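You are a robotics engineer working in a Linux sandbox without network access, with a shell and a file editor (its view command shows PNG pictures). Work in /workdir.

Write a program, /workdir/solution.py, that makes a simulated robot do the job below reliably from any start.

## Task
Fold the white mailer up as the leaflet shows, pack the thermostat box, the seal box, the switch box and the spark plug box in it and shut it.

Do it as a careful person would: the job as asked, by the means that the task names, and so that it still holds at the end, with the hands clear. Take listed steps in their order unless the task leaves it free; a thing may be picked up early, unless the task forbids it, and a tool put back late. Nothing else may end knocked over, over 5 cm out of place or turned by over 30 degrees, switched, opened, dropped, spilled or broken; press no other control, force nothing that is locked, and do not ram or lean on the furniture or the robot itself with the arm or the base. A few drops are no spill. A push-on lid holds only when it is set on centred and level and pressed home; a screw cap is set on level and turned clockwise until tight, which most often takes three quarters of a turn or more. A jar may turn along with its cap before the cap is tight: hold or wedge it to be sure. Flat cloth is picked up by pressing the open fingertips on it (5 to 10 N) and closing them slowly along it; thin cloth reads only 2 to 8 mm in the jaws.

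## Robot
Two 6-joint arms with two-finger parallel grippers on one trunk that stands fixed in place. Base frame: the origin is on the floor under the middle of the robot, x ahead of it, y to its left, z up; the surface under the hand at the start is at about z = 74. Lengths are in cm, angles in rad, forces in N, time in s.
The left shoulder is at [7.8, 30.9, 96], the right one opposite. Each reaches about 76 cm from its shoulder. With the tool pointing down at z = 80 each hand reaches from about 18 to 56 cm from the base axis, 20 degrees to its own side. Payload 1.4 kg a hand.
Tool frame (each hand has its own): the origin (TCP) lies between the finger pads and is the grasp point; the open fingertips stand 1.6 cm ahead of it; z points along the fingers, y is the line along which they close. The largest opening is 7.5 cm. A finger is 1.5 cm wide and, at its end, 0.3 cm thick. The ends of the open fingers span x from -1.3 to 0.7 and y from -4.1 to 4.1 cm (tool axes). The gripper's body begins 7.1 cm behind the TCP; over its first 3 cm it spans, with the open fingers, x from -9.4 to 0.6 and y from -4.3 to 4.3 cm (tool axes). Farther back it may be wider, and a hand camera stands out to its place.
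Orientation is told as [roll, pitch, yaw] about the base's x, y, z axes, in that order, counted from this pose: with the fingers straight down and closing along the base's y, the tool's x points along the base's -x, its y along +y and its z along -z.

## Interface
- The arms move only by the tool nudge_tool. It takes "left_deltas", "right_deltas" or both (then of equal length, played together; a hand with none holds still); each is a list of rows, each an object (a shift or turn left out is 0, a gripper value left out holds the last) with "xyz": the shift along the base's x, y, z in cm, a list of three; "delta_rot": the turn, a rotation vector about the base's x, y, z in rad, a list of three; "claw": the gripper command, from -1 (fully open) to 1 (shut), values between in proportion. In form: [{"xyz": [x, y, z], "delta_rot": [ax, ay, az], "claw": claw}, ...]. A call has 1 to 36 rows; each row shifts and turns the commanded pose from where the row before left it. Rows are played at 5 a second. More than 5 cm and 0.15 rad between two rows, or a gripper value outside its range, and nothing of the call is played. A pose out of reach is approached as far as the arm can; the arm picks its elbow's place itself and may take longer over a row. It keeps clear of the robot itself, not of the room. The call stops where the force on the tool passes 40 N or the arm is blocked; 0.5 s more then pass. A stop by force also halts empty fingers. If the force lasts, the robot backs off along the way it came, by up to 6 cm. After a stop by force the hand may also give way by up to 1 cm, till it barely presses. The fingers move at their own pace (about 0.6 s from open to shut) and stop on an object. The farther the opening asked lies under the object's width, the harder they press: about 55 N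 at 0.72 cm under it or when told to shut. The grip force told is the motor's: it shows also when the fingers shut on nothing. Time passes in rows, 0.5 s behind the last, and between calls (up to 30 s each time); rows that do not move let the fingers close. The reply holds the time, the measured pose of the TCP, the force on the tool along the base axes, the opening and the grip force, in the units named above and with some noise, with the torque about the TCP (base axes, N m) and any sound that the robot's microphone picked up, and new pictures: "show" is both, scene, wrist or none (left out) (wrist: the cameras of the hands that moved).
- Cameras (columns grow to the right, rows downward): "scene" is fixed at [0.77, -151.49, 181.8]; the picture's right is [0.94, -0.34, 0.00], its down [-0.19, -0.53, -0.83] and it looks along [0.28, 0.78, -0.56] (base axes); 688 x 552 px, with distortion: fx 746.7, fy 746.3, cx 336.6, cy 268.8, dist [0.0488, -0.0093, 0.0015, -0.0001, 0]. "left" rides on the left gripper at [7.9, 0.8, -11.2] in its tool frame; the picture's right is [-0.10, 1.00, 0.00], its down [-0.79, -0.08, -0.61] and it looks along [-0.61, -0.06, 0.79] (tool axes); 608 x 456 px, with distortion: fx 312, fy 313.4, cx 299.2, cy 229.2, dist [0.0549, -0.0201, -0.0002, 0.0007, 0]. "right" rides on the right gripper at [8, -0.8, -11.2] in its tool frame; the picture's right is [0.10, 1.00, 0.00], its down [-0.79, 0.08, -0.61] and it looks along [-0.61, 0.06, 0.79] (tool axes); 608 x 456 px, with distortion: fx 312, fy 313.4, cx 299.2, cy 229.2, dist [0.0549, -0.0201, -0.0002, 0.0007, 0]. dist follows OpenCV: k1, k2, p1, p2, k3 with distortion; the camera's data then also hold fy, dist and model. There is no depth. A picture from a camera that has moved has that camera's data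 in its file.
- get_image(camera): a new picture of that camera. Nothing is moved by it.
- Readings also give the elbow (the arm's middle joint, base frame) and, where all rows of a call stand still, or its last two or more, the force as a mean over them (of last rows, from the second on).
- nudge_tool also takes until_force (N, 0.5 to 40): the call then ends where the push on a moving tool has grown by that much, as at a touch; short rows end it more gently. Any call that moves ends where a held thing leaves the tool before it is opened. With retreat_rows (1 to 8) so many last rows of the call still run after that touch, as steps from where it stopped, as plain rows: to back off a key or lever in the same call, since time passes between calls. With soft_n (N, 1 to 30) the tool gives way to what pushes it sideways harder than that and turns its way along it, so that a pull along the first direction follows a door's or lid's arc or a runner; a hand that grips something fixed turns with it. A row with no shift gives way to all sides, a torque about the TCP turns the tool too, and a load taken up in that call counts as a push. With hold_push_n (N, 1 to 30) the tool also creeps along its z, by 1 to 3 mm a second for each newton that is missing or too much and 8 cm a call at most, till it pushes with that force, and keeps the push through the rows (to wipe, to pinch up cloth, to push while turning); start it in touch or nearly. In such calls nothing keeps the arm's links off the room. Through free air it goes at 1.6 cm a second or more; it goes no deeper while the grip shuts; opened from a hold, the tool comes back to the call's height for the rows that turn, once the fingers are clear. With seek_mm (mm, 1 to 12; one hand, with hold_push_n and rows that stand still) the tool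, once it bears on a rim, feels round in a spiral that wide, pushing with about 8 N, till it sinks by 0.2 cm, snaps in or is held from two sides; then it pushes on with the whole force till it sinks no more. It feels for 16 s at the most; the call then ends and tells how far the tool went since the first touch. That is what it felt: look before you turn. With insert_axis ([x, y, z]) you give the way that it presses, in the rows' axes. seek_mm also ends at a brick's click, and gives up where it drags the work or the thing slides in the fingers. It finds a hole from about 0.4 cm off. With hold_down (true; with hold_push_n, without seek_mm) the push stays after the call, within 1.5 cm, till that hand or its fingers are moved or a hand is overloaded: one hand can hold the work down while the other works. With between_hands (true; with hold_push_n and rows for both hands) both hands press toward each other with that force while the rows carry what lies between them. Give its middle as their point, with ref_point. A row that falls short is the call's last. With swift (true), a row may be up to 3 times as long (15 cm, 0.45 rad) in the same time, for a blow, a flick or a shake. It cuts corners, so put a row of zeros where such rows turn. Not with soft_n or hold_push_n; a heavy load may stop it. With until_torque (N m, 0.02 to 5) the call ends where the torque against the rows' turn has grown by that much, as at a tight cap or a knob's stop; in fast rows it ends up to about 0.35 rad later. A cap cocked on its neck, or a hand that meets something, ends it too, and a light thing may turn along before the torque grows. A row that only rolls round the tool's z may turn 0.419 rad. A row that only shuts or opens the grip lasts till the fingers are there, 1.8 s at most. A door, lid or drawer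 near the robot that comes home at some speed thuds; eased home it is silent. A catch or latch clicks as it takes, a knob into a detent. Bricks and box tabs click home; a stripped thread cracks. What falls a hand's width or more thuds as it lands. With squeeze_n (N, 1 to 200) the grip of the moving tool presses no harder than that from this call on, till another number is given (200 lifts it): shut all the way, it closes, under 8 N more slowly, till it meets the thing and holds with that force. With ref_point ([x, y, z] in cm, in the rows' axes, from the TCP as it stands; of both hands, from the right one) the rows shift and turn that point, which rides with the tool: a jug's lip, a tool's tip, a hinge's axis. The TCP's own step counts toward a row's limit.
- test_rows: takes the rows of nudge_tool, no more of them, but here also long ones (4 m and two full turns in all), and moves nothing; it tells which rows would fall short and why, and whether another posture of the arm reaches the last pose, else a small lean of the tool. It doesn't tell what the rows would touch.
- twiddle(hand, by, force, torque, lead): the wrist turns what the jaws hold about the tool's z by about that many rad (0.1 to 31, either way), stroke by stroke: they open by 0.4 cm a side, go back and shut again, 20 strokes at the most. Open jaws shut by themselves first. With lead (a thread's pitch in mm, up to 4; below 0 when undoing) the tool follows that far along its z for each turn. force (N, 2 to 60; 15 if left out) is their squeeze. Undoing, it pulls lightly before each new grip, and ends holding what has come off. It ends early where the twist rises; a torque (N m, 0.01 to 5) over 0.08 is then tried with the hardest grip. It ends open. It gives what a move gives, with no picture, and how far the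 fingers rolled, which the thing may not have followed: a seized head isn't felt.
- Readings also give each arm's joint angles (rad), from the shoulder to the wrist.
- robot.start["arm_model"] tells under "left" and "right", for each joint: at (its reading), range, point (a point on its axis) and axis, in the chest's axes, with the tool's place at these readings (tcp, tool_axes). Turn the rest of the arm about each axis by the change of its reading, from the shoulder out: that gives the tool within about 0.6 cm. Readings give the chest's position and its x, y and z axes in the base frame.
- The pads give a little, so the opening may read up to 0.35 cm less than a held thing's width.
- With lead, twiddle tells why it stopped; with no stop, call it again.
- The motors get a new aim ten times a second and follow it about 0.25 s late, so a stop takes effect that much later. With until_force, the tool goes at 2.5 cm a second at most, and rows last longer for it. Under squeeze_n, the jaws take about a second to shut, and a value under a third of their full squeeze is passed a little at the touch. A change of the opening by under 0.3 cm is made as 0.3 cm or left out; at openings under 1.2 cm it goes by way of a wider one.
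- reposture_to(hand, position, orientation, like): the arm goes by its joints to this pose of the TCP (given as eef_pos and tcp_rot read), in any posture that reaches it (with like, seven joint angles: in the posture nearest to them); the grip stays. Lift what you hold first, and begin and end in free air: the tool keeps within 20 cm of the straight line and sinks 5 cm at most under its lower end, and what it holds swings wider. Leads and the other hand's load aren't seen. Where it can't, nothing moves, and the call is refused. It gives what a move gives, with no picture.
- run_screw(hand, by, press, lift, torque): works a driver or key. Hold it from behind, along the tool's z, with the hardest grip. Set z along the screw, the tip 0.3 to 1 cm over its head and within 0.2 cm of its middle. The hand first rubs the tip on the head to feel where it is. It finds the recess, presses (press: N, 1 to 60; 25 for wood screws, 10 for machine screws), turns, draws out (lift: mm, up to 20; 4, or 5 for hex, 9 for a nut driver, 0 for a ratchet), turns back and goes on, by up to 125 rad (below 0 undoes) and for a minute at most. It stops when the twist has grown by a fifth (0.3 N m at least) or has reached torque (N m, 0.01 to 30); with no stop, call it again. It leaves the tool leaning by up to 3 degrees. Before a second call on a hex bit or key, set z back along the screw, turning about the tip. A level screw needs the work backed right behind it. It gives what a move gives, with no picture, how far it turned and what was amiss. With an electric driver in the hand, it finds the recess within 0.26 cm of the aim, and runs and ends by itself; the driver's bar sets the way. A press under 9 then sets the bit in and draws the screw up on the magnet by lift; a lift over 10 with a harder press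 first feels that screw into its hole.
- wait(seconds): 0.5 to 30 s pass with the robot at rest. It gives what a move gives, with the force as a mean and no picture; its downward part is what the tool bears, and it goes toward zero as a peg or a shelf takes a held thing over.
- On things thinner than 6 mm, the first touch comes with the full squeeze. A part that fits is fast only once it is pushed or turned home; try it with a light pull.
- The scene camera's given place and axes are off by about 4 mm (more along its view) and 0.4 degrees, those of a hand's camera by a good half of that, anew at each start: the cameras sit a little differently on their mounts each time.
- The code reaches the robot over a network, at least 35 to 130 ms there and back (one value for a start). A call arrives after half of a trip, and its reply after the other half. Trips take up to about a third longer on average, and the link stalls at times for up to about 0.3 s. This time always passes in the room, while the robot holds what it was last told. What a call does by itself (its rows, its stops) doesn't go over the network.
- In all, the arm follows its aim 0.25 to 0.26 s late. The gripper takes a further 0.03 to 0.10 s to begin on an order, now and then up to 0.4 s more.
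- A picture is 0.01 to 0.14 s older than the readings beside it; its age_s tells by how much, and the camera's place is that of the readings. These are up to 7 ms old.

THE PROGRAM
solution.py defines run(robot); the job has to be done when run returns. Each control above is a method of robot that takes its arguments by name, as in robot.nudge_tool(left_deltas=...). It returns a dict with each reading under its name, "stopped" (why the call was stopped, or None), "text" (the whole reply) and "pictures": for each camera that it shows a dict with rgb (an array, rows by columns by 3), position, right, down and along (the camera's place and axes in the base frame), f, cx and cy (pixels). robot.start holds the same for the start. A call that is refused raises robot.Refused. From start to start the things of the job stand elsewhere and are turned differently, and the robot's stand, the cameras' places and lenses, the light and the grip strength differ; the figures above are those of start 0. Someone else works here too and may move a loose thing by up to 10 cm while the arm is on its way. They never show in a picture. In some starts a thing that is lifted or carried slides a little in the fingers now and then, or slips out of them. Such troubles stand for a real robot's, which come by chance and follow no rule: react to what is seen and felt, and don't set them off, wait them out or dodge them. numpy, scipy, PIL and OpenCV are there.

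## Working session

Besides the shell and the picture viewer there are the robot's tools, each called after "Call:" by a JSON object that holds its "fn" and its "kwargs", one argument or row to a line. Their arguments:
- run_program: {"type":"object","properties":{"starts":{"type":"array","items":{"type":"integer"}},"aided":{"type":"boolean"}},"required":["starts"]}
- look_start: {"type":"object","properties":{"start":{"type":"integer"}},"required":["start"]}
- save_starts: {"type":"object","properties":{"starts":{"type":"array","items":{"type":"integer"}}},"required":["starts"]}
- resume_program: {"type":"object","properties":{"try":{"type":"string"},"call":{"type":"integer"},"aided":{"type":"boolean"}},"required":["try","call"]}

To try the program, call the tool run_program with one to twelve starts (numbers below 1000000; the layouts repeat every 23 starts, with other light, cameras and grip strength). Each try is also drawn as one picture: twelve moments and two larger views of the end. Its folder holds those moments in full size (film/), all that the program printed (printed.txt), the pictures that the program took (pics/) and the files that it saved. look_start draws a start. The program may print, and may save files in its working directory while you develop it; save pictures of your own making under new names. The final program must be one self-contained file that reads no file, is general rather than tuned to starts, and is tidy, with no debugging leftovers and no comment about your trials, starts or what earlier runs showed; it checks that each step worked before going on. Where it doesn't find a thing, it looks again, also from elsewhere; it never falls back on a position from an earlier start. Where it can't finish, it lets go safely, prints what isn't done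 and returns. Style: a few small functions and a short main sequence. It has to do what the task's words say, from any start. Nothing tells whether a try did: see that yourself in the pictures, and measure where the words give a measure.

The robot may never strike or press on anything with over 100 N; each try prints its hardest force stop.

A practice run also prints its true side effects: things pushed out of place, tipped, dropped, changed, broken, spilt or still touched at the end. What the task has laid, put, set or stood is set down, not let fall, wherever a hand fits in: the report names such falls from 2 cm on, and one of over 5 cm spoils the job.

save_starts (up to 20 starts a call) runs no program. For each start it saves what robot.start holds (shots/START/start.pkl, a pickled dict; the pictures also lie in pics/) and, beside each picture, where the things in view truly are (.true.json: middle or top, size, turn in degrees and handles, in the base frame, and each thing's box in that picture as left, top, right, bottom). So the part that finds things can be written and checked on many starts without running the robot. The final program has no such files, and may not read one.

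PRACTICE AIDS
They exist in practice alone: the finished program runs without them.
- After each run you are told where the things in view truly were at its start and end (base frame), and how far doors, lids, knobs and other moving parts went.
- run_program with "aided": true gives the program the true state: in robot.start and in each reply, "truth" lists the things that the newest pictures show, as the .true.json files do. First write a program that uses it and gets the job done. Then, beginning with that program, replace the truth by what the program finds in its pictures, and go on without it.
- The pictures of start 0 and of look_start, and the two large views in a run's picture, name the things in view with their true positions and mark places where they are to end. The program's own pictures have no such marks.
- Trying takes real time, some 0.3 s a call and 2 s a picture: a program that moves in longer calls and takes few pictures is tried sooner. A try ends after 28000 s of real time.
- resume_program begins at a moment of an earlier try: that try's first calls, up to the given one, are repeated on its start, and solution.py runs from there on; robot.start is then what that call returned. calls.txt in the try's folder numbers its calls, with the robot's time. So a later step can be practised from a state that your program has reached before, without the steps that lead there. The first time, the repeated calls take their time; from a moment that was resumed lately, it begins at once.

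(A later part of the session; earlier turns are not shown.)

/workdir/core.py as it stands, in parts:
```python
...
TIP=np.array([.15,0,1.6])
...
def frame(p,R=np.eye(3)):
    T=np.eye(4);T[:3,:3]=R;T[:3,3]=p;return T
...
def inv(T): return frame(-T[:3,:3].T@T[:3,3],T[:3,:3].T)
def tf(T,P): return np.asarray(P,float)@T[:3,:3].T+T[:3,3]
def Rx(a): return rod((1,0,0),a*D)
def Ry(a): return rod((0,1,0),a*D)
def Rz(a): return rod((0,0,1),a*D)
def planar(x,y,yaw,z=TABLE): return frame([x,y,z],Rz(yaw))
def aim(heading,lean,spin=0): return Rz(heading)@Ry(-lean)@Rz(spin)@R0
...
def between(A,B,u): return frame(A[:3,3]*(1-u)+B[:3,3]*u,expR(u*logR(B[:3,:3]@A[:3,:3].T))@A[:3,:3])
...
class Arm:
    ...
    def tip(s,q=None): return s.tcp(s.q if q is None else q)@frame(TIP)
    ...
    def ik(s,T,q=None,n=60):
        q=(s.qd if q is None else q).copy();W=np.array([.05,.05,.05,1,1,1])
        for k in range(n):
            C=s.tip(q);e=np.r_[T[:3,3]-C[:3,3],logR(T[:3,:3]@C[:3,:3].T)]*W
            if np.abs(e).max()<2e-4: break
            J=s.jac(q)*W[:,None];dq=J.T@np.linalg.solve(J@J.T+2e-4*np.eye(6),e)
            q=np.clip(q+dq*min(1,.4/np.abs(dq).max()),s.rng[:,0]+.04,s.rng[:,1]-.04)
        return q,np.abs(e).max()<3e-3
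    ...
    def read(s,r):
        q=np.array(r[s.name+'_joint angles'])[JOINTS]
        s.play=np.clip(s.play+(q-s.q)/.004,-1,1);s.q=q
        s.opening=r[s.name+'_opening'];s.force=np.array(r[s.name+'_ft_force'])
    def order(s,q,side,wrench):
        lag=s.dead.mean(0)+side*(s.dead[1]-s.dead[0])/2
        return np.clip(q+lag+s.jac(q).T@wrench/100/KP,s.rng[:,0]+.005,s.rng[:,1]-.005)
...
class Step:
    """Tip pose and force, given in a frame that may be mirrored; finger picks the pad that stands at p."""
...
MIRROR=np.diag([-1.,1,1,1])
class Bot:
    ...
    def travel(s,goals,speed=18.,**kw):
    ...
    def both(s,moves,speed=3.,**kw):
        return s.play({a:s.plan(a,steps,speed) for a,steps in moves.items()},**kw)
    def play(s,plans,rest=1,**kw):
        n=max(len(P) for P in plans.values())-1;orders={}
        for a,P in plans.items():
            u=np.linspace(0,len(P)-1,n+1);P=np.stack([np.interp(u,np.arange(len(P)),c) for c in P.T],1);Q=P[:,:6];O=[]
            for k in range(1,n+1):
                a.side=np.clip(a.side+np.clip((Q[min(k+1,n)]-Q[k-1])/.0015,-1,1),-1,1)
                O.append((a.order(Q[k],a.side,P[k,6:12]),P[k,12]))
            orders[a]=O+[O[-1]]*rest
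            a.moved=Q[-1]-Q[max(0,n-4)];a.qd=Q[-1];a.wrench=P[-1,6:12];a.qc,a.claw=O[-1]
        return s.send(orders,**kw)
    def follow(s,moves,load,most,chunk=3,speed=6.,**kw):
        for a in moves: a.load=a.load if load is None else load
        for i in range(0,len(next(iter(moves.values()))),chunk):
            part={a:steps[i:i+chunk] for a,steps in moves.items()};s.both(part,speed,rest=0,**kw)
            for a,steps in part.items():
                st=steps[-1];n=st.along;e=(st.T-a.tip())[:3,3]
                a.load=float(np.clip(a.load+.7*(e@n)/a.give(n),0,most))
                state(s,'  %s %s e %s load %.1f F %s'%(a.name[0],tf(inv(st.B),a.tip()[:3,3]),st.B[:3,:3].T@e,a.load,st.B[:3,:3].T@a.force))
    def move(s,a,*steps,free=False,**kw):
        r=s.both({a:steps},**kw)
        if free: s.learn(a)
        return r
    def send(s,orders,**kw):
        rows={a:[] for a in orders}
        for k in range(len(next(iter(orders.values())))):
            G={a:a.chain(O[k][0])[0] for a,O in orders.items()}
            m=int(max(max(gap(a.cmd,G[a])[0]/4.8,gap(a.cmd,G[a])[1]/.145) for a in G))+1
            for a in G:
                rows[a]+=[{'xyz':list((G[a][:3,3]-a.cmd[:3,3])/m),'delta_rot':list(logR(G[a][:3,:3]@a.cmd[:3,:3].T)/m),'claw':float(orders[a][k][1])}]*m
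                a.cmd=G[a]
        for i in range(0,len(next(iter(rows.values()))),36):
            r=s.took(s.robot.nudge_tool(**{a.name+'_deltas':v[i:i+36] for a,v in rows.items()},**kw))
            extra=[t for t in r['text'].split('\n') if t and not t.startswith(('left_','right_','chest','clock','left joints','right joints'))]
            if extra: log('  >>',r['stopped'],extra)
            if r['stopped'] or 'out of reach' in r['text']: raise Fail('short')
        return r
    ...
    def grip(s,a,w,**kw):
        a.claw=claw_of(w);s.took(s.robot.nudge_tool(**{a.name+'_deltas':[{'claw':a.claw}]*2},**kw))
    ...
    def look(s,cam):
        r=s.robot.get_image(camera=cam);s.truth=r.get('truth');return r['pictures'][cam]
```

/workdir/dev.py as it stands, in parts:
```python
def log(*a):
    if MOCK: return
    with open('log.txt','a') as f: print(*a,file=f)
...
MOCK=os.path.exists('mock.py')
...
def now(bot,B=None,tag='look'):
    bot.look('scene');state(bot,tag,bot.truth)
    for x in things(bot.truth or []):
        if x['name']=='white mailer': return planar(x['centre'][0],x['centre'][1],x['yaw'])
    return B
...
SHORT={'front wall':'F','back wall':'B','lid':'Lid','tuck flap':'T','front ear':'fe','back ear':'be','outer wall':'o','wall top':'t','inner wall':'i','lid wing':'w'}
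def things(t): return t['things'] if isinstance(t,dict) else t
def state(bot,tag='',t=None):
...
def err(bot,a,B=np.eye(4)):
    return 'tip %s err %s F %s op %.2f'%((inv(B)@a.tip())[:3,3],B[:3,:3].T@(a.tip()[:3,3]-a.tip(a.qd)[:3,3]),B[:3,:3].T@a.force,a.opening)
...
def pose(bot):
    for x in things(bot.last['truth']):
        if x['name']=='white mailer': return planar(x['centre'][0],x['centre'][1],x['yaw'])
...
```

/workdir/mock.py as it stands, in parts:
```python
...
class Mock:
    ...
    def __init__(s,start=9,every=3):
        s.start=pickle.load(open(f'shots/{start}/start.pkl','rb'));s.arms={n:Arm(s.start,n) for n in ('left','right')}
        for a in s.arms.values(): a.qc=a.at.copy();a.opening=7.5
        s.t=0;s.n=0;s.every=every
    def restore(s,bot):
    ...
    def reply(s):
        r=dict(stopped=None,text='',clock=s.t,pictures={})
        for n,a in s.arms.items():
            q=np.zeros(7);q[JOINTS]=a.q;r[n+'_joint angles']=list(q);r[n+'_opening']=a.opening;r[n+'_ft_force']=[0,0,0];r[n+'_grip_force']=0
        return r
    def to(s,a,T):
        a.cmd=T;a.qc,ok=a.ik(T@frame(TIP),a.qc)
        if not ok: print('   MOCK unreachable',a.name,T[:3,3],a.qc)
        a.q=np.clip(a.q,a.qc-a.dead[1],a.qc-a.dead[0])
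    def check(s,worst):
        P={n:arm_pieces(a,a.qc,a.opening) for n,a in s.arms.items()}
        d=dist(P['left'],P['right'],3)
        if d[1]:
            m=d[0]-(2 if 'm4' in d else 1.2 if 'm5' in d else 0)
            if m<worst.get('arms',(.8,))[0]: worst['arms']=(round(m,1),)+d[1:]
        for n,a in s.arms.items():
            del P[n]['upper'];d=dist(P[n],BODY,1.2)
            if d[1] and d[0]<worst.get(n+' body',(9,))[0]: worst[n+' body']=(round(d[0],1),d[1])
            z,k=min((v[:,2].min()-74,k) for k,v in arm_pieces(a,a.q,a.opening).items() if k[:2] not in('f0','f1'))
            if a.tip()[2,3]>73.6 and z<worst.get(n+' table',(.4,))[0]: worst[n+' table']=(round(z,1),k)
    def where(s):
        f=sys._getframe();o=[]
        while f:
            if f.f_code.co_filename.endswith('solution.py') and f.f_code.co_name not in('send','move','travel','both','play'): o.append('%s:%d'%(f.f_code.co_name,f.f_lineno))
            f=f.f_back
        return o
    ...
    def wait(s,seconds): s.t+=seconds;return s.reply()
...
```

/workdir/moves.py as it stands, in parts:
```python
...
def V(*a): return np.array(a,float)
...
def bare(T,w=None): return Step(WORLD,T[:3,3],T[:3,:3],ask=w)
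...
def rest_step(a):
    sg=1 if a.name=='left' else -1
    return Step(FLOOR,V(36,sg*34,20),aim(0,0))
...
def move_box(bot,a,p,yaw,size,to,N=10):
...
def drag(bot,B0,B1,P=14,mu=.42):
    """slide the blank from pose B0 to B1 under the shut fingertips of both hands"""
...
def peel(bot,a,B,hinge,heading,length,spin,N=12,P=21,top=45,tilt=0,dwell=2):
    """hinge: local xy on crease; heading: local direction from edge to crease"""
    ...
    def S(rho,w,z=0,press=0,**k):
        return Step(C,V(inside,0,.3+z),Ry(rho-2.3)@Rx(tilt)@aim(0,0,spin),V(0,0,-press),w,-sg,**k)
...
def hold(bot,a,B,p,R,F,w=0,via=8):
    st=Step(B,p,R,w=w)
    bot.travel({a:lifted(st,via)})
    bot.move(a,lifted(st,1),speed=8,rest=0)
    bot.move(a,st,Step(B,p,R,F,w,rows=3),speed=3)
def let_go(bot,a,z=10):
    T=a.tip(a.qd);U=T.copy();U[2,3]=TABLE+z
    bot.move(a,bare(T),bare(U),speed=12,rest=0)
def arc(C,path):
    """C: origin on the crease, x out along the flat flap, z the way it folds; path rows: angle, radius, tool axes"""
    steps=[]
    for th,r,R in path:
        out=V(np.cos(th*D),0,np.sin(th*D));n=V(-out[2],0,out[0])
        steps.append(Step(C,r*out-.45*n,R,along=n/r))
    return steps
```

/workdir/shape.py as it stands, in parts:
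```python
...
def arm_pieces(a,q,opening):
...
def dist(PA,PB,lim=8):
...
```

```bash
cd /workdir && ./lg 2 | sed -n '/CHECKPOINT place/,/^==/p' | sed 's/ t=[0-9]*//'
```

```text
CHECKPOINT place 33
# front
shut A [0.89 0.33 -0.27] B [-5.98 0.33 -0.52] op 6.88 g 10 [39.0, 1.5] yaw -7.0 
45 A [0.42 0.22 -0.13] B [-3.33 0.27 2.4] op 4.52 g 0 [39.0, 1.6] yaw -7.0 F=10
shut A [1.14 0.01 -0.22] B [-5.66 0.01 -0.46] op 6.80 g 14 [39.0, 1.7] yaw -8.0 F=10
45 A [0.26 -0.09 -0.1] B [-4.18 0.01 2.88] op 5.34 g 9 [39.0, 1.9] yaw -8.0 F=47
under tip [4.6 0.14 0.47] err [0. 0.14 0.12] F [1.75 -0.97 2.4] op 0.00 [39.0, 2.3] yaw -8.0 F=22
 r [3.12 0.13 3.56] e [0.3 -0.13 -0.46] load 21.1 F [2.27 1.83 -6.5] [39.0, 2.3] yaw -8.0 F=49
 r [0.89 0.11 4.73] e [0.21 -0.11 -0.24] load 18.3 F [3.38 -0.33 -4.3] [39.0, 2.3] yaw -8.0 F=81
 r [-1.77 -0.02 4.32] e [0.16 0.02 0.01] load 14.2 F [5.26 -2.19 2.7] [39.0, 2.3] yaw -8.0 F=115
 r [-3.28 0.09 3.27] e [-0.48 -0.09 -0.58] load 28.6 F [8.29 -2.97 7.7] [39.0, 2.3] yaw -8.0 F=138 Lfe=-5 Rfe=-5
 r [-3.45 0.07 2.98] e [-0.31 -0.07 -0.29] load 36.5 F [7.48 -2.18 8.8] [39.0, 2.3] yaw -8.0 F=142 Lfe=-15 Rfe=-15
held [39.0, 2.3] yaw -8.0 F=143 Lfe=-18 Rfe=-18
back [39.0, 2.3] yaw -8.0 F=83 Lfe=-5 Rfe=-5
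look [39.0, 2.3] yaw -8.0 F=83 Rfe=-5
CHECKPOINT front 67
# back
shut A [1.62 -0.1 -0.3] B [-5.42 -0.12 -0.51] op 7.04 g 13 [39.0, 2.4] yaw -8.0 
45 A [1.28 -0.09 -0.15] B [-3.75 -0.08 3.01] op 5.94 g 4 [39.0, 2.4] yaw -8.0 T=43
FAIL left out of reach [43.06 31.17 81.15]
== runs/027_start9
CHECKPOINT place 40
# front
shut A [0.95 0.28 -0.21] B [-5.97 0.28 -0.45] op 6.93 g 10 [38.2, 0.6] yaw 1.0 
45 A [0.75 0.36 -0.16] B [-3.1 0.38 2.37] op 4.61 g 0 [38.2, 0.6] yaw 1.0 F=7
shut A [1.18 0.03 -0.21] B [-5.75 0.04 -0.47] op 6.93 g 13 [38.2, 0.8] yaw 1.0 F=7
45 A [0.52 0.01 -0.08] B [-3.95 0.08 2.95] op 5.40 g 7 [38.2, 1.1] yaw 1.0 F=41
under tip [4.58 -0.14 0.44] err [-0.01 -0.13 0.05] F [0.9 1.2 0.2] op 0.00 [38.1, 1.6] yaw 0.0 F=18
 r [3.15 -0.09 3.] e [0.28 0.09 0.11] load 24.0 F [3. 1.8 -6.] [38.1, 1.6] yaw 0.0 F=43
 r [0.92 -0.11 4.73] e [0.18 0.11 -0.24] load 21.4 F [4.3 -0.4 -2.9] [38.1, 1.6] yaw 0.0 F=80
 r [-1.9 -0.12 4.45] e [0.3 0.12 -0.12] load 16.1 F [3.9 -2.1 1.6] [38.1, 1.6] yaw 0.0 F=115
 r [-3.38 -0.19 3.25] e [-0.38 0.19 -0.56] load 28.4 F [7. -3. 8.4] [38.1, 1.6] yaw 0.0 F=138 Lfe=-6 Rfe=-6
 r [-3.62 -0.21 3.03] e [-0.13 0.21 -0.34] load 35.0 F [6.2 -2.6 9.] [38.1, 1.6] yaw 0.0 F=142 Lfe=-15 Rfe=-15
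held [38.1, 1.6] yaw 0.0 F=143 Lfe=-18 Rfe=-18
back [38.1, 1.6] yaw 0.0 F=83 Lfe=-6 Rfe=-6
look [38.1, 1.6] yaw 0.0 F=83 Lfe=-6
CHECKPOINT front 77
# back
shut A [1.38 -0.22 -0.2] B [-5.53 -0.26 -0.4] op 6.91 g 11 [38.1, 1.8] yaw 0.0 
45 A [1.42 -0.1 -0.11] B [-2.45 -0.14 2.23] op 4.52 g 0 [38.1, 1.9] yaw 0.0 T=12
under tip [20.24 -0.13 0.23] err [0.46 -0.2 -0.03] F [4.1 -2.9 -2.5] op 0.00 [38.1, 1.9] yaw 0.0 F=71 Lfe=-6 Lid=1 Rfe=-6 T=13
 l [15.3 -0.08 8.01] e [-0.08 0.08 -0.42] load 27.2 F [3.3 -2.6 -2.1] [38.1, 1.9] yaw 0.0 B=20 F=71 Lfe=-6 Lid=12 Rfe=-6 T=18
 l [4.93 0.28 10.42] e [0.29 -0.28 -0.74] load 14.9 F [2.4 -3.8 -1.] [38.1, 1.9] yaw 0.0 B=62 F=71 Lfe=-6 Lid=10 Rfe=-6 T=14
 l [-0.43 0.28 6.25] e [0.04 -0.28 -0.24] load 14.8 F [3.2 -0.1 1.5] [38.1, 1.9] yaw 0.0 B=95 F=71 Lfe=-6 Lid=3 Rfe=-6 T=14
 >> None ['the right forearm leant on something, up to 6 N']
 l [-2.83 0.36 4.59] e [0.35 -0.36 -0.68] load 18.1 F [4. 3.6 4.1] [38.1, 1.9] yaw 0.0 B=121 F=71 Lfe=-6 Lid=-3 Rfe=-6
 >> None ['the right forearm leant on something, up to 5 N']
 l [-3.75 0.36 3.79] e [-0.01 -0.36 -1.1] load 32.0 F [7.2 4.5 8.8] [38.1, 1.9] yaw 0.0 B=133 F=71 Lfe=-6 Lid=-17 Rfe=-6 Rw=-1
 l [-3.86 0.34 3.63] e [0.1 -0.34 -0.94] load 43.1 F [7.3 2.9 11.7] [38.1, 1.9] yaw 0.0 B=135 F=70 Lfe=-6 Lid=-20 Rfe=-6 Rw=-2
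held [38.1, 1.9] yaw 0.0 B=136 F=70 Lbe=-3 Lfe=-6 Lid=-22 Rbe=-3 Rfe=-6 Rw=-2
 >> None ['the right forearm leant on something, up to 8 N']
back [38.1, 1.9] yaw 0.0 B=125 F=70 Lbe=-1 Lfe=-6 Lid=-5 Rbe=-1 Rfe=-6 Rw=-1
look [38.1, 1.9] yaw 0.0 B=76 F=70 Lbe=-1 Lfe=-6 Lid=-6 Rbe=-1 Rw=-1 T=12
CHECKPOINT back 105
```

```bash
cd /workdir && cat > model.py <<'E'
def both_sides(half): return half+[(-x,y) for x,y in half[::-1]]
EAR=[(8.49,5.4),(12.9,5.4),(13.3,5.85),(13.3,9.13),(10.85,10.55),(8.49,10.72)]
# panel: parent, a point of its crease, the heading in which it lies from the crease, outline; all in the flat blank
PANELS={
 'base':(None,(0,0),0,both_sides([(8.83,-5.15),(8.83,5.15)])),
 'F':('base',(0,-5.15),-90,both_sides([(8.49,-10.85),(8.49,-5.15)])),
 'B':('base',(0,5.15),90,both_sides([(8.49,5.15),(8.49,10.95)])),
 'Lid':('B',(0,10.95),90,both_sides([(7.72,10.95),(7.72,20.91)])),
 'T':('Lid',(0,20.91),90,both_sides([(7.35,20.91),(7.35,23.8),(6.66,25.43),(5.03,26.1)]))}
for side,sg in (('R',1),('L',-1)):
    for name,parent,x,shape in (('fe','F',8.49,[(x,-y) for x,y in EAR]),('be','B',8.49,EAR),
        ('o','base',8.83,[(8.83,-5.24),(14.64,-5.24),(14.64,5.24),(8.83,5.24)]),
        ('t',side+'o',14.64,[(14.64,-4.8),(15.32,-4.8),(15.32,4.8),(14.64,4.8)]),
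        ('i',side+'t',15.32,[(15.32,-4.8),(20.95,-4.55),(20.95,4.55),(15.32,4.8)]),
        ('w','Lid',7.72,[(7.72,11.2),(8.9,11.42),(10,12.03),(11.1,13.1),(12.7,15.42),(12.7,18.5),(7.72,20.15)])):
        PANELS[side+name]=(parent,(sg*x,0),90-90*sg,[(sg*x,y) for x,y in shape])
def crease(name,angles,flat=False):
    """Frame on a crease, in the base's frame: x runs out along the unfolded flap, z the way it folds."""
    parent,p,heading,_=PANELS[name]
    return folded(parent,angles)@frame([*p,.15],Rz(heading))
def folded(name,angles):
    """Where the flat blank's points of this panel go."""
    parent,p,heading,_=PANELS[name]
    if parent is None: return np.eye(4)
    return crease(name,angles)@frame([0,0,0],Ry(-angles.get(name,0)))@inv(frame([*p,.15],Rz(heading)))
def solid(name,angles):
    return tf(folded(name,angles),[(x,y,z) for x,y in PANELS[name][3] for z in (0,.3)])
E
cat >> dev.py <<'E'
def expect(bot,B,angles,skip=()):
    if MOCK: bot.robot.r.mailer={k:tf(B,solid(k,angles)) for k in PANELS if k not in skip and k!='base'} if B is not None else None
def angles_true(bot,A):
    for x in things(bot.truth or []):
        if 'now' in x:
            n=x['name'][13:];pre=''
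            if n.startswith(('left','right')): pre=n[0].upper();n=n.split(' ',1)[1]
            A[pre+SHORT[n]]=x['now']
    return A
E
python3 - <<'E'
m=open('/workdir/mock.py').read()
m=m.replace("        for n,a in s.arms.items():\n            del P[n]['upper']","""        if getattr(s,'mailer',None):
            for n,a in s.arms.items():
                H=arm_pieces(a,a.ik(a.cmd@frame(TIP),a.qc)[0] if 0 else a.qn,a.opening)
                for pn,pv in s.mailer.items():
                    d=dist(H,{pn:pv},.5)
                    if d[1] and d[0]<worst.get(n[0]+' '+pn,(9,))[0]: worst[n[0]+' '+pn]=(round(float(d[0]),1),d[1])
        for n,a in s.arms.items():
            del P[n]['upper']""")
m=m.replace("P={n:arm_pieces(a,a.qc,a.opening) for n,a in s.arms.items()}","P={n:arm_pieces(a,a.qc,a.opening) for n,a in s.arms.items()}\n        for a in s.arms.values(): a.qn=a.q")
m=m.replace("        a.q=np.clip(a.q,a.qc-a.dead[1],a.qc-a.dead[0])","""        a.q=np.clip(a.q,a.qc-a.dead[1],a.qc-a.dead[0])
        if s.ideal.get(a.name): a.q=s.ideal[a.name].pop(0)""")
m=m.replace("s.t=0;s.n=0;","s.t=0;s.n=0;s.ideal={};")
m=m.replace("round(m,1)","round(float(m),1)").replace("round(z,1)","round(float(z),1)").replace("(round(d[0],1),d[1])","(round(float(d[0]),1),d[1])")
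m=m.replace("('send','move','travel','both','play')","('send','move','travel','both','play','f','run','stages','follow')")
open('/workdir/mock.py','w').write(m)
s=open('/workdir/core.py').read()
s=s.replace("O.append((a.order(Q[k],a.side,P[k,6:12]),P[k,12]))","O.append((a.order(Q[k],a.side,P[k,6:12]),P[k,12],Q[k]))")
s=s.replace("a.qc,a.claw=O[-1]","a.qc,a.claw=O[-1][:2]")
s=s.replace("                a.cmd=G[a]\n","                a.cmd=G[a]\n                if MOCK: s.robot.r.ideal.setdefault(a.name,[]).extend([orders[a][k][2] if len(orders[a][k])>2 else a.qd]*m)\n")
open('/workdir/core.py','w').write(s)
E
sed -i 's/cat core.py dev.py/cat core.py model.py dev.py/' mk
cat > e14.py <<'E'
def place(bot,L,R,S):
    B=planar(39.4,-4.5,-91)
    bot.look('scene')
    move_box(bot,L,(35.1,28.5),165,5.2,(33,45))
    move_box(bot,R,(40.7,-30.8),60,3.2,(33,-44))
    for i in range(3):
        y=np.arctan2(B[1,0],B[0,0])/D
        if abs(y)<8: break
        M=planar(38,0,min(10,y+55))
        drag(bot,B,M);B=now(bot,planar(38,0,min(0,y+45)))
    bot.travel({a:rest_step(a) for a in (L,R)})
    S['B']=now(bot,B);S['A']={}
def front(bot,L,R,S):
    B=S['B']
    peel(bot,L,B,(-2.5,-5.15),90,5.7,-90)
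    hold(bot,L,B,V(-2.5,2.5,.3),aim(-80,42,90),V(0,-4,-21))
    B=pose(bot) if 'truth' in bot.last else B
    C=B@frame([-2.5,-5.15,.15],Rz(-90))
    tool=lambda lean:aim(168,lean,-90)
    bot.travel({R:Step(C,V(9,0,7),tool(60),w=0)})
    bot.move(R,Step(C,V(7.5,0,1),tool(60)),Step(C,V(7,0,.35),tool(60)),speed=8,free=True)
    bot.move(R,Step(C,V(4.6,0,.35),tool(60)));state(bot,'under '+err(bot,R,C))
    bot.follow({R:arc(C,[(t,4.6,tool(np.interp(t,(60,150),(60,42)))) for t in np.linspace(25,125,9)])},22,90)
    bot.follow({R:arc(C,[(t,4.6,tool(42)) for t in (135,145,152,156,156,156,156,156,156)])},45,90)
    bot.wait(3);state(bot,'held')
    bot.move(R,*[Step(C,V(5*np.cos(t*D),0,5*np.sin(t*D)),tool(50)) for t in (130,110,90,65)],speed=8,rest=0);state(bot,'back')
    let_go(bot,R,12);let_go(bot,L,12)
    bot.travel({a:rest_step(a) for a in (L,R)})
    S['B']=now(bot,B);S['A']['F']=88
def back(bot,L,R,S):
    B=S['B'];expect(bot,B,S['A'],('T',))
    peel(bot,L,B,(-2.5,20.91),-90,5.19,90)
    hold(bot,R,B,V(0,0,.3),aim(85,24,-90),V(0,3,-22),via=9)
    B=pose(bot) if 'truth' in bot.last else B
    C=B@frame([0,5.15,.15],Rz(90));expect(bot,B,S['A'],('T','Lid','B','Lw','Rw','Lbe','Rbe'))
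    tool=lambda lean:aim(192,lean,90)
    bot.travel({L:Step(C,V(24,0,7),tool(58),w=0)})
    bot.move(L,Step(C,V(22.5,0,1),tool(58)),Step(C,V(22,0,.35),tool(58)),speed=8,free=True)
    bot.move(L,Step(C,V(19.8,0,.35),tool(58)));state(bot,'under '+err(bot,L,C))
    path=[(8,19.3),(18,18.3),(28,17),(40,15),(52,13),(64,11),(76,9),(88,7.5),(98,6),(108,5),(118,4.6),(128,4.6)]
    bot.follow({L:arc(C,[(t,r,tool(np.interp(t,(90,128),(58,50)))) for t,r in path])},28,110,speed=8)
    bot.follow({L:arc(C,[(t,4.6,tool(50)) for t in (132,135,135)])},40,90)
    bot.move(R,bare(R.tip(R.qd)),Step(B,V(0,-3,7),aim(85,40,-90)),Step(B,V(0,-18,8),aim(85,40,-90)),speed=8,rest=0);state(bot,'holder out')
    bot.follow({L:arc(C,[(t,4.6,tool(45)) for t in (142,150,156,156,156,156,156,156,156)])},55,100)
    bot.wait(3);state(bot,'held');bot.look('scene')
    bot.move(L,*[Step(C,V(5*np.cos(t*D),0,5*np.sin(t*D)),tool(58)) for t in (130,110,90,65)],Step(C,V(14,0,5),tool(58)),speed=8,rest=0);state(bot,'back')
    let_go(bot,L,14);S['A']['B']=85;expect(bot,B,S['A'])
    bot.travel({a:rest_step(a) for a in (L,R)})
    S['B']=now(bot,B);angles_true(bot,S['A'])
E
cat > e15.py <<'E'
def front_grip(B,z=0,**k): return Step(B,V(-3.5,-5.15,2.8+z),aim(0,30),**k)
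def take_front(bot,a,B,A):
    shift=B@frame([0,-4.5*np.cos(A['F']*D),0])
    bot.travel({a:front_grip(shift,20,w=4)})
    bot.move(a,front_grip(shift,5),speed=12,free=True)
    bot.move(a,front_grip(shift,0),speed=6)
    bot.grip(a,0,squeeze_n=40);log('grip',a.opening)
def drop_front(bot,a,B):
    bot.move(a,front_grip(B),rest=0);bot.grip(a,3,squeeze_n=200)
    bot.move(a,front_grip(B,6),front_grip(B@frame([-10,-2,0]),12),speed=12,rest=0)
def press_front(bot,a,B,P=16): bot.move(a,front_grip(B),front_grip(B,F=V(0,0,-P),rows=3),speed=5)
def turn(bot,L,R,S):
    B=S['B'];A=S['A'];expect(bot,B,A,('F',))
    take_front(bot,L,B,A);expect(bot,None,A)
    N=planar(40,0,-90)
    bot.move(L,*[front_grip(between(B,N,u),.3) for u in np.linspace(0,1,7)],speed=12,free=True)
    press_front(bot,L,N);A['F']=90
    S['B']=now(bot,N);angles_true(bot,A)
def ear(bot,a,B,A,name):
    """fold an ear of the +x side"""
    sg=1 if name=='Rbe' else -1
    C=B@crease(name,A);tool=inv(C)[:3,:3]@B[:3,:3]@aim(180,55)
    at=C@frame([0,sg*8.2,0])
    path=arc(at,[(t,3.8,tool) for t in np.r_[np.linspace(0,150,12),152,152,152]])
    bot.travel({a:Step(at,V(11,0,-1.5),tool,w=0)})
    bot.move(a,Step(at,V(3.8,0,-1.5),tool),speed=8,free=True)
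    bot.follow({a:path},8,30,speed=8)
    bot.wait(3);state(bot,'held')
    bot.move(a,*[Step(at,V(3.8*np.cos(t*D),0,3.8*np.sin(t*D)),tool) for t in (125,100,70)],Step(at,V(9,0,3.5),tool),speed=9,rest=0);state(bot,'back')
def ears(bot,a,B,A):
    expect(bot,B,A,('F','Rfe'));ear(bot,a,B,A,'Rfe');A['Rfe']=90
    expect(bot,B,A,('F','Rbe'));ear(bot,a,B,A,'Rbe');A['Rbe']=90
def flip(A): return {({'L':'R','R':'L'}[k[0]]+k[1:] if k[0] in 'LR' and k!='Lid' else k):v for k,v in A.items()}
def ears_right(bot,L,R,S):
    ears(bot,R,S['B'],S['A']);S['B']=now(bot,S['B']);angles_true(bot,S['A'])
def ears_left(bot,L,R,S):
    B=S['B'];A=S['A'];expect(bot,B,A,('F',))
    drop_front(bot,L,B)
    take_front(bot,R,B@MIRROR,A);press_front(bot,R,B@MIRROR)
    B=now(bot,B);A=flip(angles_true(bot,A));ears(bot,L,B@MIRROR,A)
    S['B']=now(bot,B);S['A']=angles_true(bot,flip(A))
E
echo "def run(robot): stages(robot,place,front,back,turn,ears_right,ears_left)" > r.py
./mk moves.py e14.py e15.py r.py
```

```text
   MOCK ['peel:348', 'back:406'] {'l Lid': (0.2, 'f0-1')}
   MOCK ['peel:354', 'back:406'] {'l Lid': (0.4, 'f0-1')}
   MOCK ['peel:357', 'back:406'] {'l Lid': (0.1, 'f0-1')}
   MOCK ['hold:364', 'back:407'] {'r F': (0.3, 'f4-1')}
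   MOCK ['back:411'] {'r F': (0.3, 'f4-1')}
   MOCK ['back:412'] {'r F': (0.3, 'f4-1')}
   MOCK ['back:413'] {'r F': (0.3, 'f4-1')}
   MOCK ['back:415'] {'r F': (0.3, 'f4-1')}
   MOCK ['back:415'] {'r F': (0.3, 'f4-1')}
   MOCK ['back:415'] {'r F': (0.3, 'f4-1')}
   MOCK ['back:415'] {'r F': (0.3, 'f4-1')}
   MOCK ['back:416'] {'r F': (0.3, 'f4-1')}
   MOCK ['back:417'] {'r F': (0.3, 'f4-1')}
   MOCK ['ear:449', 'ears:455', 'ears_right:458'] {'r Rw': (0.0, 'f3+1')}
   MOCK ['ear:450', 'ears:455', 'ears_right:458'] {'r Rw': (0.5, 'f3-1')}
   MOCK ['ear:450', 'ears:455', 'ears_right:458'] {'r Rw': (0.0, 'rail')}
   MOCK ['ear:450', 'ears:455', 'ears_right:458'] {'r Lid': (0.0, 'rail'), 'r T': (0.0, 'rail'), 'r Rw': (0.0, 'rail')}
   MOCK ['ear:450', 'ears:455', 'ears_right:458'] {'r Lid': (0.0, 'rail'), 'r T': (0.0, 'rail'), 'r Rw': (0.0, 'rail')}
   MOCK ['ear:452', 'ears:455', 'ears_right:458'] {'r Rw': (0.0, 'rail')}
   MOCK ['ear:449', 'ears:455', 'ears_left:463'] {'l Rw': (0.0, 'f3-1')}
   MOCK ['ear:450', 'ears:455', 'ears_left:463'] {'l Rw': (0.5, 'f4+1')}
   MOCK ['ear:450', 'ears:455', 'ears_left:463'] {'l Rw': (0.0, 'rail')}
   MOCK ['ear:450', 'ears:455', 'ears_left:463'] {'l Lid': (0.0, 'rail'), 'l T': (0.0, 'rail'), 'l Rw': (0.0, 'rail')}
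   MOCK ['ear:450', 'ears:455', 'ears_left:463'] {'l Lid': (0.0, 'rail'), 'l T': (0.0, 'rail'), 'l Rw': (0.0, 'rail')}
   MOCK ['ear:452', 'ears:455', 'ears_left:463'] {'l Rw': (0.0, 'rail')}
time 243.79999999999976 calls 121
```

```bash
cd /workdir && python3 - <<'E'
s=open('e15.py').read()
s=s.replace("@aim(180,55)\n","@(aim(170,55,40) if sg>0 else aim(180,55))\n")
open('e15.py','w').write(s)
E
./mk moves.py e14.py e15.py r.py | grep -v "back:"; sed -i 's/aim(170,55,40)/aim(170,55,-40)/' e15.py; ./mk moves.py e14.py e15.py r.py | grep -v "back:"
```

```text
FAIL right out of reach [ 46.91 -19.49  77.06]
time 184.9999999999999 calls 89
   MOCK ['ear:450', 'ears:455', 'ears_right:458'] {'r Rw': (0.0, 'f3+1')}
   MOCK ['ear:450', 'ears:455', 'ears_right:458'] {'r Rw': (0.0, 'f3-1')}
   MOCK ['ear:450', 'ears:455', 'ears_right:458'] {'r B': (0.2, 'f1-1'), 'r Lid': (0.0, 'f3+1'), 'r T': (0.0, 'rail'), 'r Rw': (0.0, 'f4-1')}
   MOCK ['ear:450', 'ears:455', 'ears_right:458'] {'r B': (0.1, 'f1-1'), 'r Lid': (0.0, 'f3+1'), 'r T': (0.0, 'rail'), 'r Rw': (0.0, 'f4-1')}
   MOCK ['ear:452', 'ears:455', 'ears_right:458'] {'r Rw': (0.0, 'f3-1')}
   MOCK ['ear:450', 'ears:455', 'ears_left:463'] {'l Rw': (0.0, 'f3+1')}
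   MOCK ['ear:450', 'ears:455', 'ears_left:463'] {'l Rw': (0.0, 'f3+1')}
   MOCK ['ear:450', 'ears:455', 'ears_left:463'] {'l B': (0.5, 'f1+1'), 'l Lid': (0.0, 'f3-1'), 'l T': (0.0, 'rail'), 'l Rw': (0.0, 'f3+1')}
   MOCK ['ear:450', 'ears:455', 'ears_left:463'] {'l B': (0.3, 'f1+1'), 'l Lid': (0.0, 'f3-1'), 'l T': (0.0, 'rail'), 'l Rw': (0.0, 'f4+1')}
   MOCK ['ear:452', 'ears:455', 'ears_left:463'] {'l Rw': (0.0, 'f3+1')}
time 244.99999999999974 calls 121
```

```bash
cd /workdir && python3 - <<'E'
s=open('e15.py').read()
a=s.index('def ear(');b=s.index('def ears(')
s=s[:a]+'''def ear(bot,a,B,A,name):
    """fold an ear of the +x side"""
    sg=1 if name=='Rbe' else -1
    C=B@crease(name,A)@frame([0,sg*8.2,0])
    def tool(t): return inv(C)[:3,:3]@B[:3,:3]@(aim(np.interp(t,(0,90),(172,125)),55,np.interp(t,(0,90),(12,0))) if sg>0 else aim(180,55))
    path=arc(C,[(t,3.8,tool(t)) for t in np.r_[np.linspace(0,150,12),152,152,152]])
    bot.travel({a:Step(C,V(11,0,-1.5),tool(0),w=0)})
    bot.move(a,Step(C,V(3.8,0,-1.5),tool(0)),speed=8,free=True)
    bot.follow({a:path},8,30,speed=8)
    bot.wait(3);state(bot,'held')
    bot.move(a,*[Step(C,V(3.8*np.cos(t*D),0,3.8*np.sin(t*D)),tool(t)) for t in (125,100,70)],Step(C,V(9,0,4.5),tool(70)),speed=9,rest=0);state(bot,'back')
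'''+s[b:]
open('e15.py','w').write(s)
E
./mk moves.py e14.py e15.py r.py | grep -v "back:"
```

```text
   MOCK ['ear:449', 'ears:455', 'ears_right:458'] {'r Rw': (0.0, 'f3-1')}
   MOCK ['ear:450', 'ears:455', 'ears_right:458'] {'r Rfe': (0.1, 'f1+1')}
   MOCK ['ear:449', 'ears:455', 'ears_left:463'] {'l Rw': (0.0, 'f3+1')}
   MOCK ['ear:450', 'ears:455', 'ears_left:463'] {'l Rfe': (0.5, 'f1-1')}
time 247.79999999999978 calls 121
```

```bash
cd /workdir && sed -i 's/(172,125)),55,np.interp(t,(0,90),(12,0))/(168,132)),57,np.interp(t,(0,90),(14,4))/; s/Step(C,V(3.8,0,-1.5),tool(0)),speed=8/Step(C,V(4.1,0,-1.4),tool(0)),speed=8/' e15.py && cat > e16.py <<'E'
def side(bot,a,h,B,A):
    """roll the +x side wall; h holds the front wall"""
    C=B@crease('Ro',A)@frame([0,-1,0]);expect(bot,B,A,('F','Ro','Rt','Ri'))
    def tool(lean,tilt): return Rx(tilt)@aim(180,lean,-90)
    bot.travel({a:Step(C,V(17,0,7),tool(58,12),w=0)})
    bot.move(h,front_grip(B),front_grip(B,3),speed=6);state(bot,'lifted')
    bot.move(a,Step(C,V(15,0,.5),tool(58,12)),Step(C,V(10.6,0,.5),tool(58,12)),speed=8,free=True);state(bot,'under')
    bot.both({h:[front_grip(B,0),front_grip(B,F=V(0,0,-18),rows=3)],a:[Step(C,V(10.6,0,2),tool(58,12))]},speed=5);state(bot,'down')
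    path=arc(C,[(t,10.4,tool(np.interp(t,(20,90),(58,35)),np.interp(t,(20,90),(12,30)))) for t in np.linspace(20,92,6)])
    bot.follow({a:path},22,50,speed=9)
    bot.look('scene')
    top=V(-.3,0,5.9);r=4.2;steps=[]
    for t in np.linspace(15,165,15):
        out=V(-np.sin(t*D),0,np.cos(t*D));n=V(-out[2],0,out[0]);p=top+r*out-.3*n
        w=np.interp(t,(45,85,100,120),(0,-p[0]+1.2,-p[0]+1,-p[0]+.15))
        steps.append(Step(C,p,tool(np.interp(t,(15,80),(30,0)),30),w=max(w,0),finger=-1,along=n/r))
    bot.follow({a:steps[:9]},22,60,speed=6);bot.look('scene')
    bot.follow({a:steps[9:]},None,60,speed=6);bot.look('scene')
    bot.move(a,Step(C,V(-.34,0,2),tool(0,30)),rest=0)
    bot.grip(a,0,squeeze_n=30);state(bot,'pinch %.2f %s'%(a.opening,err(bot,a,C)));bot.look('scene')
    bot.grip(a,3,squeeze_n=200);state(bot,'open')
    bot.move(a,Step(C,V(-.34,-2,8),tool(0,30)),Step(C,V(12,-3,12),tool(0,30)),speed=10);state(bot,'away')
def side_left(bot,L,R,S):
    side(bot,L,R,S['B']@MIRROR,flip(S['A']));S['A'].update(Lo=90,Lt=90,Li=90)
    S['B']=now(bot,S['B']);angles_true(bot,S['A'])
def side_right(bot,L,R,S):
    B=S['B'];A=S['A'];expect(bot,B,A,('F',))
    drop_front(bot,R,B@MIRROR)
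    take_front(bot,L,B,A)
    B=now(bot,B)
    side(bot,R,L,B,A);A.update(Ro=90,Rt=90,Ri=90)
    S['B']=now(bot,B);angles_true(bot,A)
E
echo "def run(robot): stages(robot,place,front,back,turn,ears_right,ears_left,side_left,side_right)" > r.py
./mk moves.py e14.py e15.py e16.py r.py | grep -v "back:"
```

```text
   MOCK ['ear:449', 'ears:455', 'ears_right:458'] {'r Rw': (0.0, 'f3-1')}
   MOCK ['ear:450', 'ears:455', 'ears_right:458'] {'r Rfe': (0.0, 'f1+1')}
   MOCK ['ear:452', 'ears:455', 'ears_right:458'] {'r Rfe': (0.3, 'f3+1')}
   MOCK ['ear:449', 'ears:455', 'ears_left:463'] {'l Rw': (0.1, 'f3+1')}
   MOCK ['ear:450', 'ears:455', 'ears_left:463'] {'l Rfe': (0.3, 'f1-1')}
   MOCK ['side:481', 'side_left:488'] {'arms': (0.5, 'rail', 'm5')}
   MOCK ['side:481', 'side_left:488'] {'arms': (-0.3, 'rail', 'm5')}
   MOCK ['side:482', 'side_left:488'] {'arms': (-0.3, 'm5', 'm5')}
   MOCK ['side:482', 'side_left:488'] {'l Rfe': (0.1, 'f2+1')}
   MOCK ['side:483', 'side_left:488'] {'l Rfe': (0.0, 'f1+1')}
   MOCK ['grip:177', 'side:484', 'side_left:488'] {'l Rfe': (0.0, 'f0+1')}
   MOCK ['side:481', 'side_right:495'] {'arms': (0.5, 'm5', 'rail')}
   MOCK ['side:481', 'side_right:495'] {'arms': (-0.3, 'm5', 'rail')}
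   MOCK ['side:482', 'side_right:495'] {'arms': (-1.0, 'm5', 'm5')}
   MOCK ['side:482', 'side_right:495'] {'r Rfe': (0.0, 'f2-1')}
   MOCK ['side:483', 'side_right:495'] {'r Rfe': (0.0, 'f1-1'), 'r Rbe': (0.5, 'f1-1')}
   MOCK ['grip:177', 'side:484', 'side_right:495'] {'r Rfe': (0.0, 'f1-1'), 'r Rbe': (0.4, 'f1+1')}
time 314.39999999999986 calls 158
```

```bash
cd /workdir && sed -i 's/finger=-1,along/finger=1,along/; s/np.interp(t,(15,80),(30,0)),30)/np.interp(t,(15,80),(30,4)),30)/; s/tool(0,30)/tool(4,30)/g' e16.py && sed -i 's/V(-3.5,-5.15,2.8+z),aim(0,30)/V(-4,-5.15,3.1+z),aim(0,42)/' e15.py && sed -i 's/(168,132)),57/(168,138)),55/' e15.py && ./mk moves.py e14.py e15.py e16.py r.py | grep -v "back:"
```

```text
   MOCK ['take_front:428', 'turn:437'] {'left body': (1.1, 'cam')}
   MOCK ['take_front:429', 'turn:437'] {'left body': (1.0, 'cam')}
   MOCK ['grip:177', 'take_front:430', 'turn:437'] {'left body': (1.0, 'cam')}
   MOCK ['ear:449', 'ears:455', 'ears_right:458'] {'r Rw': (0.0, 'f3-1')}
   MOCK ['ear:450', 'ears:455', 'ears_right:458'] {'r Rfe': (0.0, 'f1+1')}
   MOCK ['ear:449', 'ears:455', 'ears_left:463'] {'l Rw': (0.0, 'f3+1')}
   MOCK ['ear:450', 'ears:455', 'ears_left:463'] {'l Rfe': (0.3, 'f1-1')}
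   MOCK ['side:482', 'side_left:488'] {'l Rfe': (0.0, 'f0+1')}
   MOCK ['side:482', 'side_left:488'] {'l Rfe': (0.0, 'f0+1')}
   MOCK ['grip:177', 'side:484', 'side_left:488'] {'l Rfe': (0.0, 'f0+1')}
   MOCK ['side:482', 'side_right:495'] {'r Rfe': (0.1, 'f0-1')}
   MOCK ['side:482', 'side_right:495'] {'r Rfe': (0.2, 'f0-1')}
   MOCK ['grip:177', 'side:484', 'side_right:495'] {'r Rfe': (0.0, 'f1+1'), 'r Rbe': (0.4, 'f1-1')}
time 312.3999999999998 calls 158
```

```bash
cd /workdir && python3 - <<'E'
s=open('e15.py').read()
s=s.replace("def front_grip(B,z=0,**k): return Step(B,V(-4,-5.15,3.1+z),aim(0,42),**k)","LEAN=[42]\ndef front_grip(B,z=0,**k): return Step(B,V(-4,-5.15,3.1+z),aim(0,LEAN[0]),**k)")
s=s.replace("    take_front(bot,L,B,A);expect(bot,None,A)","    LEAN[0]=28;take_front(bot,L,B,A);expect(bot,None,A)")
s=s.replace("    drop_front(bot,L,B)\n","    LEAN[0]=28;drop_front(bot,L,B);LEAN[0]=42\n")
s=s.replace("(t,3.8,tool(t))","(t,np.interp(t,(0,60),(4,3.4)),tool(t))")
open('e15.py','w').write(s)
E
./mk moves.py e14.py e15.py e16.py r.py | grep -vE "back:|side:|grip:"
```

```text
   MOCK ['ear:450', 'ears:456', 'ears_right:459'] {'r Rw': (0.0, 'f3-1')}
   MOCK ['ear:451', 'ears:456', 'ears_right:459'] {'r Rfe': (0.3, 'f1+1')}
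   MOCK ['ear:450', 'ears:456', 'ears_left:464'] {'l Rw': (0.0, 'f3+1')}
time 312.5999999999998 calls 158
```

Call:
{"fn": "run_program", "kwargs": {
  "starts": [9],
  "aided": true
}}

```text
start 9: the program ran to its end; ended at 359 s after 205 calls; force stops 0; side effects: parcel front is still touched; picture: runs/028_start9/film.png
truly, at the start (base frame, cm): white mailer middle [39.4, -4.5, 74.1], turned -91.0 degrees; thermostat box middle [35.1, 28.5, 75.3], turned 165.0 degrees; white mailer inside top [39.8, -4.5, 74.3], turned -91.0 degrees; seal box middle [52.8, 32.2, 74.9], turned -61.0 degrees; switch box middle [40.7, -30.8, 75.3], turned 60.0 degrees; spark plug box middle [45.7, -41.7, 75.1], turned 151.0 degrees; white mailer right front ear middle [31.3, -15.0, 74.1], turned to -0.0 degrees (shut 90.0, open 0.0); white mailer front wall middle [31.4, -4.3, 74.1], turned to 0.0 degrees (shut 90.0, open 0.0); white mailer right outer wall middle [39.2, -16.2, 74.1], turned to -0.0 degrees (shut 90.0, open 0.0); white mailer right wall top middle [39.1, -19.4, 74.1], turned to -0.0 degrees (shut 90.0, open 0.0); white mailer right inner wall middle [39.0, -22.6, 74.1], turned to -0.0 degrees (shut 90.0, open 0.0); white mailer right back ear middle [47.1, -15.4, 74.1], turned to 0.0 degrees (shut 90.0, open 0.0); white mailer back wall middle [47.5, -4.7, 74.1], turned to -0.0 degrees (shut 90.0, open 0.0); white mailer left front ear middle [31.8, 6.5, 74.1], turned to -0.0 degrees (shut 90.0, open 0.0); white mailer left outer wall middle [39.7, 7.3, 74.1], turned to -0.0 degrees (shut 90.0, open 0.0); white mailer left wall top middle [39.8, 10.5, 74.1], turned to -0.0 degrees (shut 90.0, open 0.0)
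truly, at the end (base frame, cm): white mailer middle [40.4, -0.4, 74.2], turned -93.0 degrees; thermostat box middle [33.0, 45.2, 75.3], turned 165.0 degrees; white mailer inside top [40.8, -0.4, 74.3], turned -93.0 degrees; seal box middle [52.8, 32.2, 74.9], turned -61.0 degrees; switch box middle [32.9, -43.9, 75.3], turned 60.0 degrees; spark plug box middle [45.7, -41.7, 75.1], turned 151.0 degrees; white mailer front wall middle [35.3, -0.1, 77.0], turned to 90.0 degrees (shut 90.0, open 0.0); white mailer left front ear middle [34.5, 10.2, 76.9], turned to -38.2 degrees (shut 90.0, open 0.0); white mailer left outer wall middle [41.0, 10.4, 76.4], turned to 48.9 degrees (shut 90.0, open 0.0); white mailer left wall top middle [41.1, 12.2, 78.9], turned to 44.9 degrees (shut 90.0, open 0.0); white mailer left inner wall middle [41.1, 11.7, 82.0], turned to 5.8 degrees (shut 90.0, open 0.0); white mailer left back ear middle [45.3, 8.1, 77.6], turned to 84.9 degrees (shut 90.0, open 0.0); white mailer back wall middle [46.9, -0.7, 76.8], turned to 63.6 degrees (shut 90.0, open 0.0); white mailer right inner wall middle [39.8, -11.6, 81.8], turned to 27.7 degrees (shut 90.0, open 0.0); white mailer right wall top middle [39.7, -12.9, 79.0], turned to 40.6 degrees (shut 90.0, open 0.0); white mailer right front ear middle [33.3, -10.2, 76.9], turned to -40.6 degrees (shut 90.0, open 0.0)
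truly, parts that move: white mailer right front ear turns from 90 (shut) to 0 (open) degrees: -0 at the start, -73 to 0.1 on the way, -40.6 at the end; white mailer front wall turns from 90 (shut) to 0 (open) degrees: 0 at the start, 0 to 158.7 on the way, 90 at the end; white mailer right outer wall turns from 90 (shut) to 0 (open) degrees: -0 at the start, -0 to 90 on the way, 86.5 at the end; white mailer right wall top turns from 90 (shut) to 0 (open) degrees: -0 at the start, -0 to 78.3 on the way, 40.6 at the end; white mailer right inner wall turns from 90 (shut) to 0 (open) degrees: -0 at the start, -0 to 59.2 on the way, 27.7 at the end; white mailer right back ear turns from 90 (shut) to 0 (open) degrees: 0 at the start, -5.6 to 143.7 on the way, 87.6 at the end; white mailer back wall turns from 90 (shut) to 0 (open) degrees: -0 at the start, -0.1 to 138.5 on the way, 63.6 at the end; white mailer left front ear turns from 90 (shut) to 0 (open) degrees: -0 at the start, -70.4 to -0 on the way, -38.2 at the end
```

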